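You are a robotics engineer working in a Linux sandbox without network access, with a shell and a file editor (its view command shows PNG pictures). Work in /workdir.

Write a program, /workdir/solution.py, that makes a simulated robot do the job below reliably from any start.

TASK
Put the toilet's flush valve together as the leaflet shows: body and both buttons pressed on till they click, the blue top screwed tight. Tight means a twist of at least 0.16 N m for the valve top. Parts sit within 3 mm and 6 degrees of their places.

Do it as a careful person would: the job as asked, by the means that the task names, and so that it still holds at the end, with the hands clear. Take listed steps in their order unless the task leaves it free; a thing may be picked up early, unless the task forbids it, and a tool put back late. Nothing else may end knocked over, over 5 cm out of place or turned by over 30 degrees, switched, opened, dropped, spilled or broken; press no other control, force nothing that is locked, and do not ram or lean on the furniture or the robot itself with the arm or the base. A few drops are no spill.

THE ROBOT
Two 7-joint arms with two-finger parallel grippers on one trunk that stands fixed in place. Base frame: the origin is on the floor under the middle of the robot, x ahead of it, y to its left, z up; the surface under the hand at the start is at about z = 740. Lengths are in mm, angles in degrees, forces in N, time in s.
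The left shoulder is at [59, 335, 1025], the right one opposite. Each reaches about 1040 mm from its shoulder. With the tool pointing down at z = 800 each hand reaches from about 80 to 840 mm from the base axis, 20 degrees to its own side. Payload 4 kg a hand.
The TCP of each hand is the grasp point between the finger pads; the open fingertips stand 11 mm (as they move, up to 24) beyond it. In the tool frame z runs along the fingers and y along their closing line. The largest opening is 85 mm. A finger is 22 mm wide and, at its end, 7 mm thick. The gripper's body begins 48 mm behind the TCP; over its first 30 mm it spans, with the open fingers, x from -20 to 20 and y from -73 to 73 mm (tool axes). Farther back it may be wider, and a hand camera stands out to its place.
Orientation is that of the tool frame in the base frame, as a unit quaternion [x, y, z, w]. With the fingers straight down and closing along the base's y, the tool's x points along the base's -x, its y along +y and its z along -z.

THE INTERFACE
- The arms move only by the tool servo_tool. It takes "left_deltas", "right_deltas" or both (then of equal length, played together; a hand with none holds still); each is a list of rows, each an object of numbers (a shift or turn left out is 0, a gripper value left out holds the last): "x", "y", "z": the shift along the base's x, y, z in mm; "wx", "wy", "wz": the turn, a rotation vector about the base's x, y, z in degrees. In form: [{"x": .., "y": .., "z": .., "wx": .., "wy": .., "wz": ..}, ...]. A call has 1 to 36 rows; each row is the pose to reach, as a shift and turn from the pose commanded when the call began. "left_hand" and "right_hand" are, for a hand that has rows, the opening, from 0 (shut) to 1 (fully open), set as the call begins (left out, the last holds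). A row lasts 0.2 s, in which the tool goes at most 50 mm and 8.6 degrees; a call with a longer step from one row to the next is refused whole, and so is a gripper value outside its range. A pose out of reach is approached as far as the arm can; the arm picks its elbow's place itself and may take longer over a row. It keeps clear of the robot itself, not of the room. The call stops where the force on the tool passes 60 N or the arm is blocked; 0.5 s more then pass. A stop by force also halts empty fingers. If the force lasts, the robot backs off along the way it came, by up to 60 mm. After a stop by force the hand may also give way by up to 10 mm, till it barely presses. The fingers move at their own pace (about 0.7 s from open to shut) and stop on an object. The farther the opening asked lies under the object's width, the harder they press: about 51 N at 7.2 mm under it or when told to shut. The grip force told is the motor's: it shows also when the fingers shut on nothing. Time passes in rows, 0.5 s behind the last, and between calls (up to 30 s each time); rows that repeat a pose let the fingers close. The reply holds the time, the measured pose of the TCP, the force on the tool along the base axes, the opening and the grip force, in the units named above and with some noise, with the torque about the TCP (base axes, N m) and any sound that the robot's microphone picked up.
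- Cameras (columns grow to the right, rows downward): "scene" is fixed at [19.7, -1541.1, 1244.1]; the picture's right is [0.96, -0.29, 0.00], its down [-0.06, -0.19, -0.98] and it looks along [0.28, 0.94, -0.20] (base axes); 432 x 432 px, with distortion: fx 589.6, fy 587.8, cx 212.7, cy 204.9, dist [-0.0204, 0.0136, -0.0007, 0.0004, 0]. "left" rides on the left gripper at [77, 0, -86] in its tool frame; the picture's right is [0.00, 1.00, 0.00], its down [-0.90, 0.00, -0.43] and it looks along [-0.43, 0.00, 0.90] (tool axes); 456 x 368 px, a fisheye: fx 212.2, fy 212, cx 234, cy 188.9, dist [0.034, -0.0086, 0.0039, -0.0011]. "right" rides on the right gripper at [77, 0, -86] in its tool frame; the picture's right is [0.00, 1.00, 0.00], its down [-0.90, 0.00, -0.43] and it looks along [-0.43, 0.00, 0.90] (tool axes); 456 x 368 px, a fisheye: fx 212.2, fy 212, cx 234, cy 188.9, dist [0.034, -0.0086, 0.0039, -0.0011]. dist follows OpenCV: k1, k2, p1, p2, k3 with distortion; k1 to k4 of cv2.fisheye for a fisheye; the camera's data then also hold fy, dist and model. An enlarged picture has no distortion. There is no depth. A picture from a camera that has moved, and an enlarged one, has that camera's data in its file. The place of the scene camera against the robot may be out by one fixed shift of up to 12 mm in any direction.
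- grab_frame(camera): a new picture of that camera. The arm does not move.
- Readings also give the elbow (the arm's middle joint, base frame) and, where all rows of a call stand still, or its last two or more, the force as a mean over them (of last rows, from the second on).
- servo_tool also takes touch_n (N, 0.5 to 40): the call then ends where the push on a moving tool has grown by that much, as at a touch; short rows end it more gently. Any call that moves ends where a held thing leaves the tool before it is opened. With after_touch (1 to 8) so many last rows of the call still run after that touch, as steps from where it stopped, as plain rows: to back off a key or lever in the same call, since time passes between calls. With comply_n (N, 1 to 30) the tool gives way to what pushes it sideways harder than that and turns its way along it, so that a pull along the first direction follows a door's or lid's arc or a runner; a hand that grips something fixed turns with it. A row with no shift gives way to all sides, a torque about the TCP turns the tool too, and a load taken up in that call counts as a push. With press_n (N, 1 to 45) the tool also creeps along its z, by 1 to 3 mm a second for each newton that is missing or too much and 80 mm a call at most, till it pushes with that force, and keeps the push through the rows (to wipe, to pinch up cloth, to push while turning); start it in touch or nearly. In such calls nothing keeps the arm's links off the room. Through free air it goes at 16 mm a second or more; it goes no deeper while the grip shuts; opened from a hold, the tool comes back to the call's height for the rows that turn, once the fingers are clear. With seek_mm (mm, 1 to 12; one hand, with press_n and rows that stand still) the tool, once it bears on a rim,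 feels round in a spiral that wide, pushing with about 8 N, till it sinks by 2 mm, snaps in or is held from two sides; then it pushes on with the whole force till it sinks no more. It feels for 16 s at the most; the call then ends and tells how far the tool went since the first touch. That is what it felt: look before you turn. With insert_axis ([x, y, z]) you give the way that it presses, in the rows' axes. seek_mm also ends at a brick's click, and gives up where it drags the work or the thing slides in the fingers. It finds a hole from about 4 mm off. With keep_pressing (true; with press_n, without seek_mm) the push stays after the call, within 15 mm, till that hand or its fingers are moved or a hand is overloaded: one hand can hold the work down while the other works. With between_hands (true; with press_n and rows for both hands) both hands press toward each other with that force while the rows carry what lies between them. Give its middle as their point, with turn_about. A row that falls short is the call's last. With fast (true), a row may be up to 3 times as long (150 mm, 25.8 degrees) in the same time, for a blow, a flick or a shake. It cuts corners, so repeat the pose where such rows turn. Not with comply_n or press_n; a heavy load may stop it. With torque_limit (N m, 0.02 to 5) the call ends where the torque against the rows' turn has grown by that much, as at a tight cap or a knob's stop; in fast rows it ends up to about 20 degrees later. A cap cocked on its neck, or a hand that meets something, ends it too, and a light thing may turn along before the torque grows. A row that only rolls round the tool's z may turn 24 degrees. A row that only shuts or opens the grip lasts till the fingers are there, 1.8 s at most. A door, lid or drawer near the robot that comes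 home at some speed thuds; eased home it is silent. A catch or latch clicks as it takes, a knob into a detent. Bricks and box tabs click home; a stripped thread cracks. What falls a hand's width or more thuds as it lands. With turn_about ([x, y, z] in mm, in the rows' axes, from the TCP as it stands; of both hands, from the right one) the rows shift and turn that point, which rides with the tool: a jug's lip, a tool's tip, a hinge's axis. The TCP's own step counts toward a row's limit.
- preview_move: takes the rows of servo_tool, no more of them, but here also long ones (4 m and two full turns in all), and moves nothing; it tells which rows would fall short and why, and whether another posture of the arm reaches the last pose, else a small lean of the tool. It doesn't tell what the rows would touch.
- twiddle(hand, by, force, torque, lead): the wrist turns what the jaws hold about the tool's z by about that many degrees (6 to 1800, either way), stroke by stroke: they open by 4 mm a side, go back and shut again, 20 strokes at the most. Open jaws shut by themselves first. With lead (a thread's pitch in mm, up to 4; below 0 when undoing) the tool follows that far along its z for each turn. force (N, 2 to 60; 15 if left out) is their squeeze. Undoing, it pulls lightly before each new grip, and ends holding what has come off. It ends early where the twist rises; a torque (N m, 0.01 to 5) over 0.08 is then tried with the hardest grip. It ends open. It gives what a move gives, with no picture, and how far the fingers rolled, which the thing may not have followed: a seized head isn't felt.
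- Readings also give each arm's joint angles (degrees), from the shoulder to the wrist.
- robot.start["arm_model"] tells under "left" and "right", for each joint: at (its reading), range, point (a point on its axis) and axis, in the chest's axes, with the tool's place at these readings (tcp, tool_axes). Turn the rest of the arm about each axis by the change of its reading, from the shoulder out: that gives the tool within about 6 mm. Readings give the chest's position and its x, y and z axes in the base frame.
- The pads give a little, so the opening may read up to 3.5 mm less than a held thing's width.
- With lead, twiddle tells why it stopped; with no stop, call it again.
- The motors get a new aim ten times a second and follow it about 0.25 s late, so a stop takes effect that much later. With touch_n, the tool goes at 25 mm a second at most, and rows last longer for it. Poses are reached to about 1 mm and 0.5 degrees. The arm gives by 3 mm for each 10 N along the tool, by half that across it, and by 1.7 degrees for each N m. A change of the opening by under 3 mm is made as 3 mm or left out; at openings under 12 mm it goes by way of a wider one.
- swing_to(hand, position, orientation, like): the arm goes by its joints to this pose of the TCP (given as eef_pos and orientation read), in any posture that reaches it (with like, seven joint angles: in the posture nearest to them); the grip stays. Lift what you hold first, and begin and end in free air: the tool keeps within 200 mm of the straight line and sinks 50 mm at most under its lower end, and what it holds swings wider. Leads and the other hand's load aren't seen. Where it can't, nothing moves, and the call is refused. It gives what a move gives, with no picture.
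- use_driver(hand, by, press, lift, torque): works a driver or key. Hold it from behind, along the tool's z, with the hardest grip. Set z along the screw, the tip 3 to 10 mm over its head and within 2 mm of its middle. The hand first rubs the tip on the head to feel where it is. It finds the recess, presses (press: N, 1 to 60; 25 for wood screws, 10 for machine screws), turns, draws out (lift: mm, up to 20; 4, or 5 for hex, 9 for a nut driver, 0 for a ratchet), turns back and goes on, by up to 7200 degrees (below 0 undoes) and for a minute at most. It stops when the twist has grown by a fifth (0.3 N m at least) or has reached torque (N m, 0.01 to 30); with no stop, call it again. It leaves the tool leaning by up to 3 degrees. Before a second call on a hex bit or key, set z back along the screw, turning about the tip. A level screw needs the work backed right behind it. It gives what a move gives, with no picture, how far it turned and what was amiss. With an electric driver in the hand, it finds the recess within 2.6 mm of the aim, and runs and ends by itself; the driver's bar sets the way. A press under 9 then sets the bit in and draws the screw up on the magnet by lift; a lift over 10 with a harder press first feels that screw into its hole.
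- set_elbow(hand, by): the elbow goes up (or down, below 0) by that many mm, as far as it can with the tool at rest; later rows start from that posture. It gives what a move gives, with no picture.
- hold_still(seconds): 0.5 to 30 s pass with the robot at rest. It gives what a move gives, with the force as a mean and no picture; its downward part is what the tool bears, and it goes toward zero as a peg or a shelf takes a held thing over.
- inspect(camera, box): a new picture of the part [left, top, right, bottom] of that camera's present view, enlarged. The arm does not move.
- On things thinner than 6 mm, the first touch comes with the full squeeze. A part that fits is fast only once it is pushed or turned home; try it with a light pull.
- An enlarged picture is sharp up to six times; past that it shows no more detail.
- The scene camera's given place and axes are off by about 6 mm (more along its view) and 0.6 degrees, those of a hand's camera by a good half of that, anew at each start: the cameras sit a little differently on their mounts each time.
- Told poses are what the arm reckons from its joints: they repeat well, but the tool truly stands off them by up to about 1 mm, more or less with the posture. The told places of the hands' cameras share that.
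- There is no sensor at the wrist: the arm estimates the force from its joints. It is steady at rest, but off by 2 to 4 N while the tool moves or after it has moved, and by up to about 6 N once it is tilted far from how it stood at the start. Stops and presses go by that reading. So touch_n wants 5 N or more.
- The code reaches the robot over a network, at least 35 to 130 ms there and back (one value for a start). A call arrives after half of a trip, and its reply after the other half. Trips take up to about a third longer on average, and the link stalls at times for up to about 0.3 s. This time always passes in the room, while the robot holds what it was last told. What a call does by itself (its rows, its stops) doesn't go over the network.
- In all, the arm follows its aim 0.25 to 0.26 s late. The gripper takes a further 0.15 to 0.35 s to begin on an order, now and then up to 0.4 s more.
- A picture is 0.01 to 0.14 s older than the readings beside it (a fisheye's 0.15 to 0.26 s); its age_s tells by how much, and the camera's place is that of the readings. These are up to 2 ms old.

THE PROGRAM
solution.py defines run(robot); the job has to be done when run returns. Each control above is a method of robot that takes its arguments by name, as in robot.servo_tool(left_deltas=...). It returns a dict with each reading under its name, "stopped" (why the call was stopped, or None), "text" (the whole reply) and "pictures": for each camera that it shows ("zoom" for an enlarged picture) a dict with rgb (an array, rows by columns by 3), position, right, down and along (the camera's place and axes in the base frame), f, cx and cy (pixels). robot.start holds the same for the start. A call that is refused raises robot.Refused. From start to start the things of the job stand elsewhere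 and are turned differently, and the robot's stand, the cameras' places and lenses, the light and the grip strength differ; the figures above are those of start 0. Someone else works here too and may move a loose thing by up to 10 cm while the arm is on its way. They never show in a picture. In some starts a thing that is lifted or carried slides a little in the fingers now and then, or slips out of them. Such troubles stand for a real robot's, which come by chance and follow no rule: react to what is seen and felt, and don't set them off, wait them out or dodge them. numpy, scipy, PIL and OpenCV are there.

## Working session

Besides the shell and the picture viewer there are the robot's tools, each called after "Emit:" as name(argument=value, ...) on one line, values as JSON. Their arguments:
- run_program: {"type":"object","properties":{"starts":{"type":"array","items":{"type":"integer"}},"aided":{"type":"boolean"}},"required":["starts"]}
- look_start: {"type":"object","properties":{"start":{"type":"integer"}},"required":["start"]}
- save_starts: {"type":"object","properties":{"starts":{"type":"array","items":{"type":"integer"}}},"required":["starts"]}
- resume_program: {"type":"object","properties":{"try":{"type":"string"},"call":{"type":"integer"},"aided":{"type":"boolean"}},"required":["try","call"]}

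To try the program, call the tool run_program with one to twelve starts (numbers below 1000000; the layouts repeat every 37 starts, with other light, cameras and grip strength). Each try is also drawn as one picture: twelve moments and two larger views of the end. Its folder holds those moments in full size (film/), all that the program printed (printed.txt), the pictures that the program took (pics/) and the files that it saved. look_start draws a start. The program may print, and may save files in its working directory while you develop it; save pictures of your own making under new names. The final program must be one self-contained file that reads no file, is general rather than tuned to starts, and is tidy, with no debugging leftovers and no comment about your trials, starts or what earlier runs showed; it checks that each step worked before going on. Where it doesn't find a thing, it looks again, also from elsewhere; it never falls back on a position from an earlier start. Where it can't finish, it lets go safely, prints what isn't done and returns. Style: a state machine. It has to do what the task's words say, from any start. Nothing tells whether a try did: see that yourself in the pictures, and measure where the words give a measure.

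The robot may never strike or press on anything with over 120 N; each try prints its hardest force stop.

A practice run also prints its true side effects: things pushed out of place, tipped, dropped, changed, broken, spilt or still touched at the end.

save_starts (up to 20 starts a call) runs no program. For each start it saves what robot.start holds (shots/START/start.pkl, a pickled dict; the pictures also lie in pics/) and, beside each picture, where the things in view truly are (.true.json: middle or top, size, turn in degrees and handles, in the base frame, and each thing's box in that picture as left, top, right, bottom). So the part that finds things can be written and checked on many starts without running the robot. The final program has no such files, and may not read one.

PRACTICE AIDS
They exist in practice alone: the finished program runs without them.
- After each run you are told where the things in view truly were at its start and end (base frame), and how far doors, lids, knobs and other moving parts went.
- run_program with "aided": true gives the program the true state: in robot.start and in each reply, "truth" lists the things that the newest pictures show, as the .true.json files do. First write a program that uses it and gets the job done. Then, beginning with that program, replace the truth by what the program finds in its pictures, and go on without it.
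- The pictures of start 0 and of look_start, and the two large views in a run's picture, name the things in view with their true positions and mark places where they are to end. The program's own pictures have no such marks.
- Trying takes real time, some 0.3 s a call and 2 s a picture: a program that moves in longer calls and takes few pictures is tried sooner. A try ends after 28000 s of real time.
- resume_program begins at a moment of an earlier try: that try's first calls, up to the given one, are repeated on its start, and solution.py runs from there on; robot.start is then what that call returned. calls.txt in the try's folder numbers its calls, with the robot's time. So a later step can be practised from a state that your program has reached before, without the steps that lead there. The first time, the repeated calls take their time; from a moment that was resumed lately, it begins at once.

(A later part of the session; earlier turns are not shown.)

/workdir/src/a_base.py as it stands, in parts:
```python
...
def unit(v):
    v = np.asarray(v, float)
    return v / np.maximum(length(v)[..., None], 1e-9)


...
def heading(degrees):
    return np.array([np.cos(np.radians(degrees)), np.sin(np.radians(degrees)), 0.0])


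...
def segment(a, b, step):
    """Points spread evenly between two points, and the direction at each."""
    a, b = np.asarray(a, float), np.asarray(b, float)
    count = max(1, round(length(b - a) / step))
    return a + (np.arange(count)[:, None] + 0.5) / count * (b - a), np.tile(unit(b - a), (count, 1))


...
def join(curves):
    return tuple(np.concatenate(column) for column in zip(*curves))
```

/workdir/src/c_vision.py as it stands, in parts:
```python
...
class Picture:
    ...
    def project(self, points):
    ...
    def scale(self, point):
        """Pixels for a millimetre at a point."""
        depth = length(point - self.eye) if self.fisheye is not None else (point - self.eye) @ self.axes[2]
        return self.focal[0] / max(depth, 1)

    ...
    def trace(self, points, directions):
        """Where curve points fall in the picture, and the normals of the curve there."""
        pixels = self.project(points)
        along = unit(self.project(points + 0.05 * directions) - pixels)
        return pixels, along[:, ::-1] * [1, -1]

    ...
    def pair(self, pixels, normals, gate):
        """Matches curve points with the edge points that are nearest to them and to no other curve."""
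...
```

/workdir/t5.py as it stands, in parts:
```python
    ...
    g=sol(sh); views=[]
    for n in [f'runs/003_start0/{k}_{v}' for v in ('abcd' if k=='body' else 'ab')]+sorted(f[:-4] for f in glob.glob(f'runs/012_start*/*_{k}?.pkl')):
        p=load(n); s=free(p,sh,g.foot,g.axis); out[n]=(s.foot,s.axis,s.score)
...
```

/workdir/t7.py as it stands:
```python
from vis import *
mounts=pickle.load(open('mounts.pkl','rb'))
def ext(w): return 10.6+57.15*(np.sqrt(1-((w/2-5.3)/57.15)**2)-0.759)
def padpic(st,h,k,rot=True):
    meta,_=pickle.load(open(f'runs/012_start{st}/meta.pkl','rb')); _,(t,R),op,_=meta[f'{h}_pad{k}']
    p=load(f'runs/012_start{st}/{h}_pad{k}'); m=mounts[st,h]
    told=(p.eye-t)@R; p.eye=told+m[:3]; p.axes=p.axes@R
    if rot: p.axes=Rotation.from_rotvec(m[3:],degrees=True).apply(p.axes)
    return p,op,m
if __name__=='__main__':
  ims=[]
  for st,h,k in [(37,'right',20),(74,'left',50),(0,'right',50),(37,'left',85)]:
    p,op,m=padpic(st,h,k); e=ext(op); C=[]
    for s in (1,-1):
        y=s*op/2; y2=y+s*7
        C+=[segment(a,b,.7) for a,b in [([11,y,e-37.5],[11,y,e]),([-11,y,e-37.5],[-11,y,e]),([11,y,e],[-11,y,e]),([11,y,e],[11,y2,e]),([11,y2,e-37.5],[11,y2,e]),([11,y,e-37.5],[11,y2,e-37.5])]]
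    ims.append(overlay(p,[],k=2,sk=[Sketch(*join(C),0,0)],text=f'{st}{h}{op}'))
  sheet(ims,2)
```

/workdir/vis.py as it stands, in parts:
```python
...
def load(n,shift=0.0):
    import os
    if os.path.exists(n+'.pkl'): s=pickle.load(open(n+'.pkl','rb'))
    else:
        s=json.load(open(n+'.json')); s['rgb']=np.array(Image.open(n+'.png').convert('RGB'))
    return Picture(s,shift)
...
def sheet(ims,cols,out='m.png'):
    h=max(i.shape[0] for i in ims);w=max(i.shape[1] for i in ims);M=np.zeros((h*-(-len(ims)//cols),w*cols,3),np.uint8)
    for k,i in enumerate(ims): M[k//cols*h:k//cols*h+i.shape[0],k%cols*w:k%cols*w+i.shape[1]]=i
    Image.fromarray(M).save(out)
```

View /workdir/m.png

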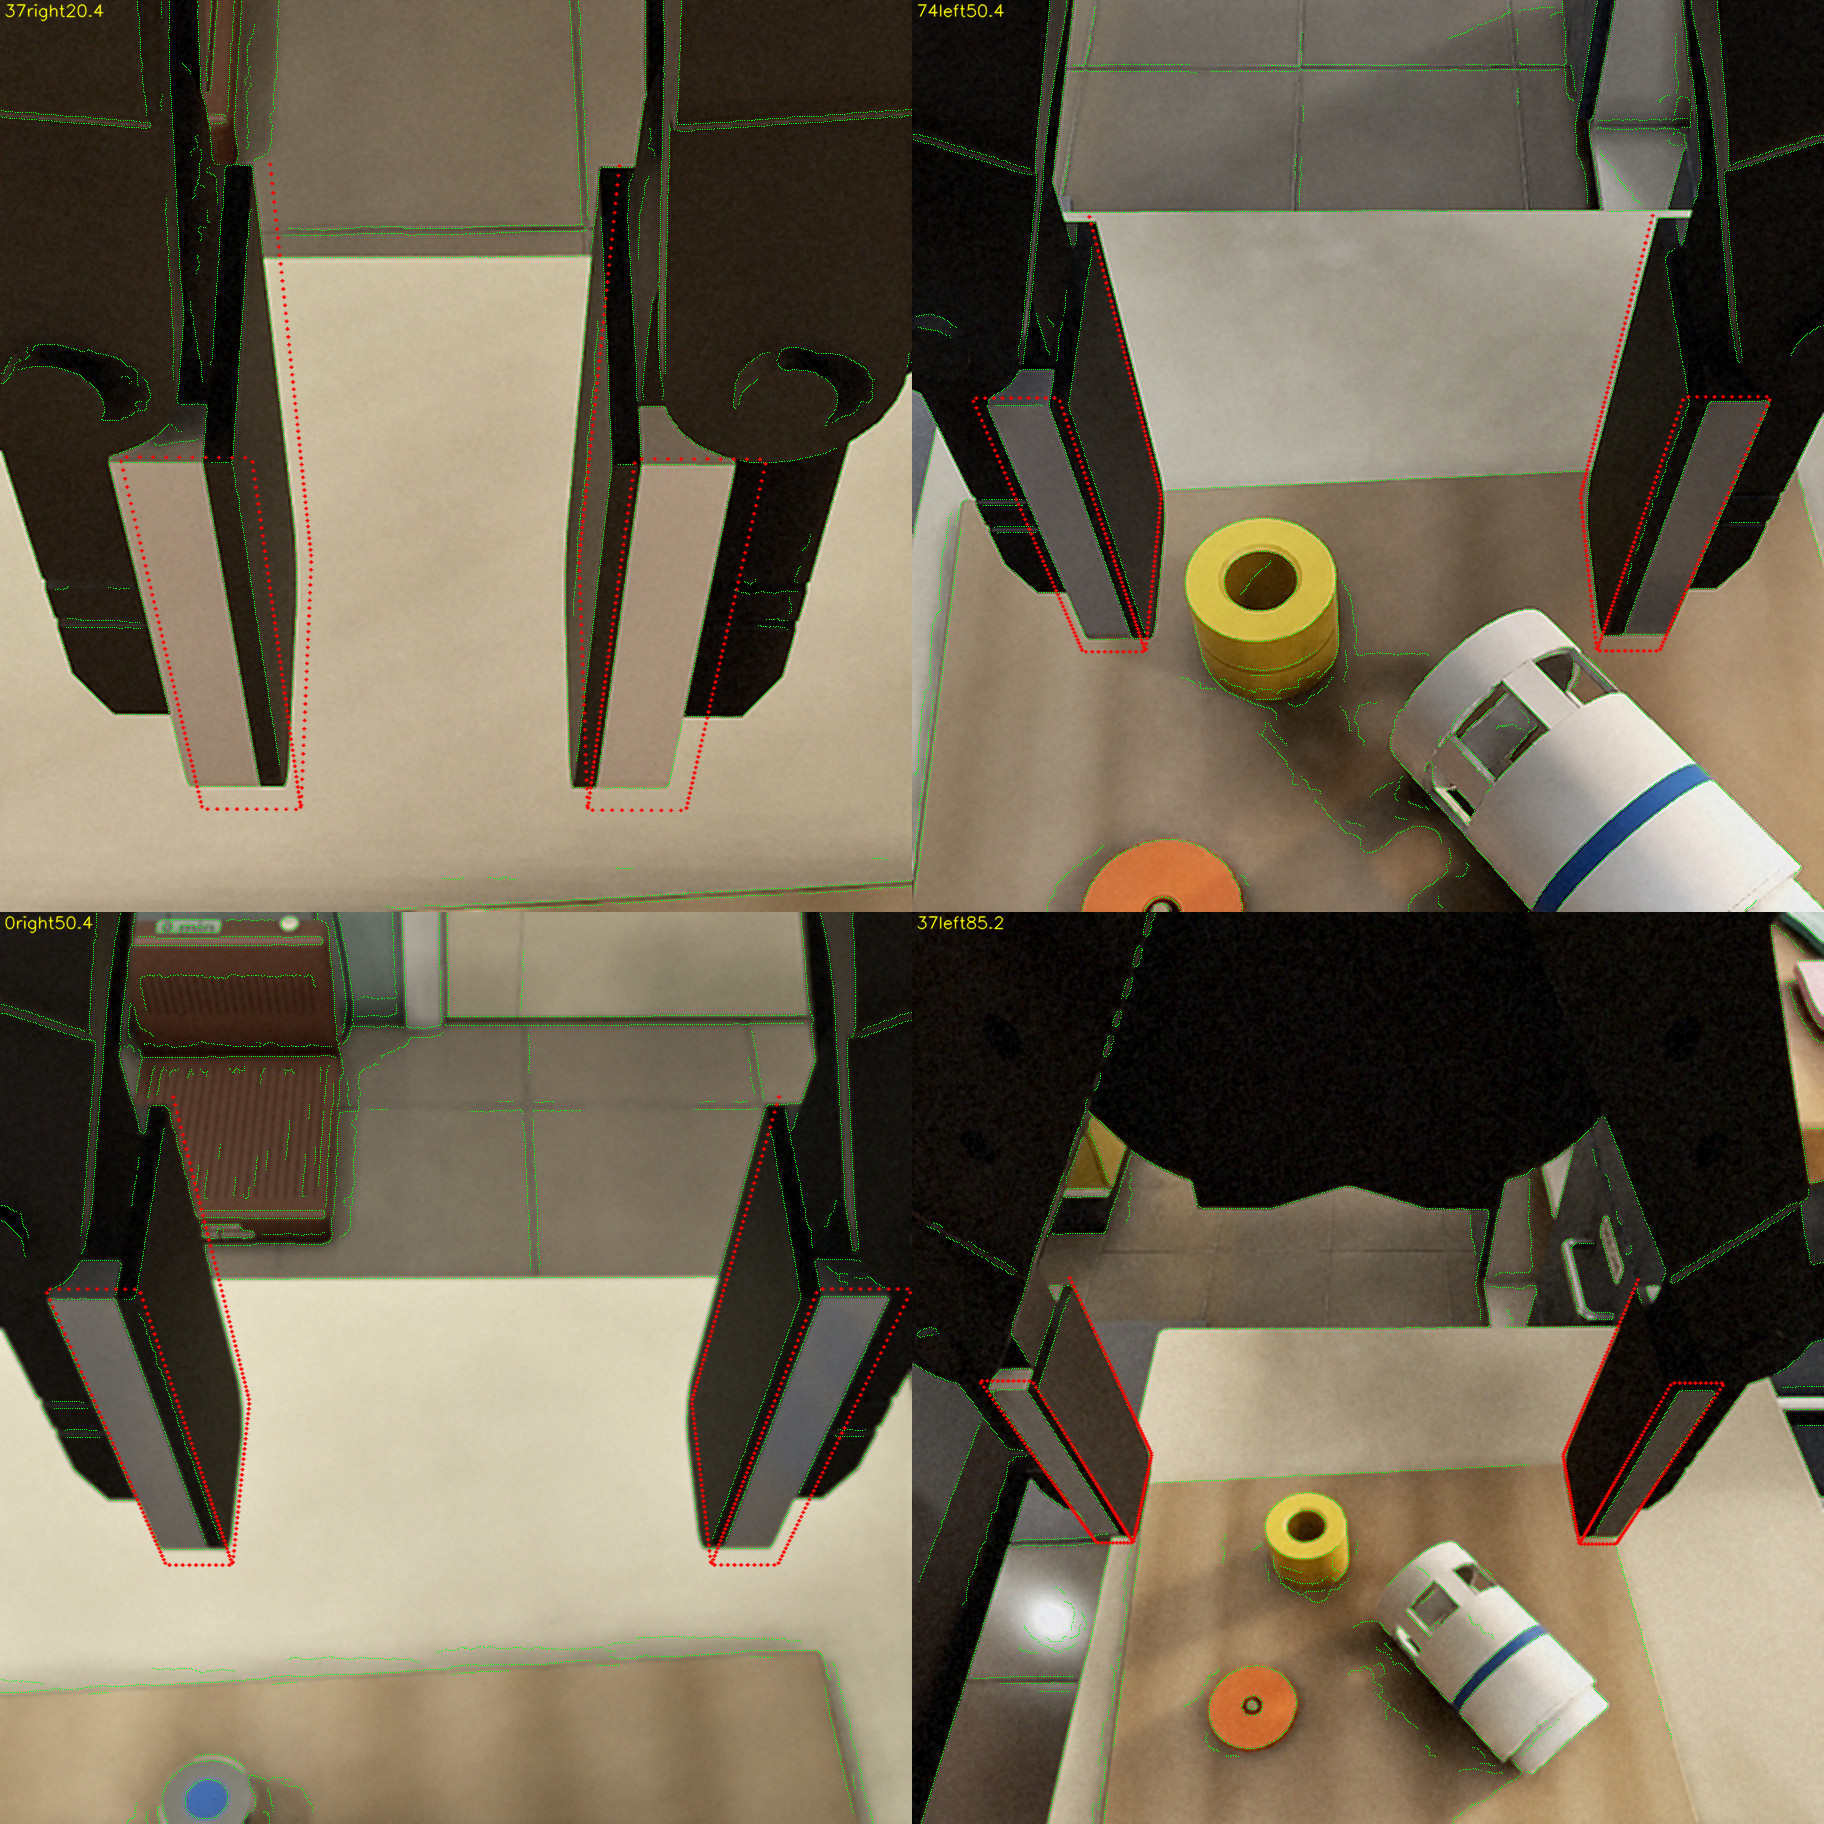

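```bash
cd /workdir && cat > t8.py <<'E'
from t7 import *
from scipy.optimize import least_squares
def pads(op,q):
    ro,rub,th,ln,hw,de,dy=q; e=ext(op)+de; C=[]
    for s in (1,-1):
        y=s*(op/2+dy); n=unit([86+e,0,77-hw]); tip=np.array([hw-ro,y,e-ro])+ro*n
        C+=[segment(a,b,L) for a,b,L in [([-hw,y,e-36],[-hw,y,e-5],1e9),([hw-5,y,e],[5-hw,y,e],1e9),(tip,tip+[0,6*s,0],1e9),([hw,y+s*rub,e-36],[hw,y+s*rub,e-5],1e9),([hw,y+s*th,e-36],[hw,y+s*th,e-5],1e9),([hw,y+s*2,e-ln],[hw,y+s*6.5,e-ln],1e9)]]
    P,D=join(C); Ls=np.tile([31,12,6,31,31,4.5],2); t=np.linspace(-.45,.45,12)
    return (P[:,None]+D[:,None]*(Ls[:,None]*t)[...,None]).reshape(-1,3),np.repeat(D,12,0)
cams=list(mounts); pics=[(i,*padpic(st,h,k)[:2]) for i,(st,h) in enumerate(cams) for k in (85,50,20)]
q0=np.array([4.3,1.7,6.8,37.1,11,0,0]); v=np.r_[q0,np.zeros(18)]
for gate in (10,8,6,4,3,2,2):
    M=[]
    for i,p,op in pics:
        P,D=pads(op,v[:7]); px,n=p.trace(P+v[7+3*i:10+3*i],D); rows,tg=p.pair(px,n,gate); M.append((rows,tg,n[rows]))
    def res(v): return np.concatenate([((p.project(pads(op,v[:7])[0][rows]+v[7+3*i:10+3*i])-tg)*n).sum(-1) for (i,p,op),(rows,tg,n) in zip(pics,M)]+[v[7:]*3,(v[:7]-q0)*[1,1,1,1,10,1,1]])
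    v=least_squares(res,v,loss='cauchy',f_scale=gate/4,max_nfev=6).x
print(v[:7].round(2),np.median(abs(res(v)))); print(v[7:].reshape(6,3).round(2))
for (i,p,op),(rows,tg,n) in zip(pics,M):
    g=((p.project(pads(op,v[:7])[0][rows]+v[7+3*i:10+3*i])-tg)*n).sum(-1)/p.scale(np.zeros(3)); print(cams[i],op,np.array([np.median(g[rows//12==k]) if (rows//12==k).any() else 9 for k in range(12)]).round(2))
# leaflet
ims=[]
for n in ('leaf2','leaf1'):
    p=load('runs/003_start0/'+n); c=np.array([774,-104,740.]); f=heading(4); l=heading(94); up=f*np.cos(np.radians(62))+UP*np.sin(np.radians(62))
    p.eye=p.eye+np.array([-.43,0,.9])@np.linalg.lstsq(np.array([[0,1,0],[-.9028,0,-.4301],[-.4301,0,.9028]]),p.axes,rcond=None)[0]*0+mounts[0,'right'][:3]@np.linalg.lstsq(np.array([[0,1,0],[-.9028,0,-.4301],[-.4301,0,.9028]]),p.axes,rcond=None)[0]
    V,U=np.mgrid[320:-20:-.5,230:-230:-.5]; px=p.project(c-f*96.5+UP*2+U[...,None]*l+V[...,None]*up).astype(np.float32)
    im=np.uint8(cv2.remap(p.rgb,px[...,0],px[...,1],cv2.INTER_CUBIC).clip(0,255)); im[40::100,::5]=(255,0,0); im[::5,60::100]=(255,0,0); ims.append(im)
sheet(ims,2)
E
python3 t8.py; grep -n leaf e1.py e2.py | head
```

```text
[ 4.72  1.58  6.63 37.26 10.84  0.91 -0.07] 0.30606469572728146
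[[ 0.53 -0.46 -0.26]
 [-0.32  0.72  0.06]
 [ 0.03 -0.13  0.04]
 [ 0.21  1.09 -0.7 ]
 [ 0.33 -0.58 -0.85]
 [ 0.36  0.08  0.12]]
(0, 'left') 85.2 [ 0.24 -0.07 -0.25  0.15  0.34 -0.43 -0.03  0.02 -0.04 -0.03 -0.11  0.11]
(0, 'left') 50.4 [ 0.03  0.02 -0.12 -0.06 -0.   -0.19  0.06 -0.02 -0.15 -0.01 -0.    0.  ]
(0, 'left') 20.4 [ 0.05 -0.03  0.01 -0.03 -0.05 -0.02  0.03 -0.01 -0.07 -0.06 -0.02 -0.06]
(0, 'right') 85.2 [ 0.02  0.04 -0.05 -0.17  0.1  -0.19 -0.06  0.19 -0.18  0.09 -0.1  -0.1 ]
(0, 'right') 50.4 [ 0.02  0.01 -0.09 -0.04  0.08 -0.2   0.03  0.07 -0.01  0.04 -0.06  0.01]
(0, 'right') 20.4 [ 0.02  0.01 -0.02 -0.02  0.02 -0.04  0.01  0.05 -0.04  0.03  0.01 -0.05]
(37, 'left') 85.2 [ 0.16 -0.01 -0.27  0.21  0.33 -0.45 -0.09  0.02  0.1  -0.09 -0.17  0.22]
(37, 'left') 50.4 [ 0.01  0.03 -0.09 -0.05 -0.01 -0.15  0.05 -0.04 -0.02  0.    0.    0.08]
(37, 'left') 20.4 [ 0.03 -0.04  0.05 -0.01 -0.04  0.01  0.02 -0.01 -0.04 -0.04 -0.02 -0.05]
(37, 'right') 85.2 [ 0.01  0.12 -0.32  0.16  0.22 -0.4  -0.2   0.01  0.46 -0.3  -0.39  0.57]
(37, 'right') 50.4 [-0.11  0.05  0.01 -0.01 -0.02  0.04 -0.01 -0.02  0.11  0.   -0.03  0.15]
(37, 'right') 20.4 [-0.05  0.01  0.    0.02 -0.    0.08  0.02 -0.01  0.01  0.04  0.06 -0.03]
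(74, 'left') 85.1 [ 0.44 -0.34 -0.1   0.5   0.52 -0.11  0.27  0.01 -0.27  0.15  0.2  -0.47]
(74, 'left') 50.4 [ 0.01  0.12 -0.22 -0.02 -0.01 -0.28  0.11 -0.   -0.11 -0.02  0.02  0.01]
(74, 'left') 20.3 [ 0.08  0.01 -0.08  0.02 -0.01 -0.06 -0.01  0.09 -0.02 -0.14 -0.08 -0.06]
(74, 'right') 85.1 [-0.42  0.23  0.22 -0.35 -0.42  0.43 -0.13  0.2  -0.01 -0.15 -0.16 -0.1 ]
(74, 'right') 50.4 [-0.13  0.08 -0.02 -0.   -0.03  0.01  0.02 -0.06  0.16  0.01  0.01  0.18]
(74, 'right') 20.3 [-0.02 -0.02 -0.    0.11  0.06  0.09 -0.03  0.01  0.04  0.02  0.05  0.  ]
e1.py:8:    x.frame('right','leaf0')
e1.py:9:    x.view('right',T['flush valve leaflet'],380,0,40)
e1.py:10:    x.frame('right','leaf1')
e1.py:11:    x.zoom('right',T['flush valve leaflet'],230,'leaf2')
e1.py:12:    x.zoom('right',T['flush valve leaflet']+[-40,120,-60],90,'leaf3')
e1.py:13:    x.zoom('right',T['flush valve leaflet']+[30,-150,50],70,'leaf4')
```

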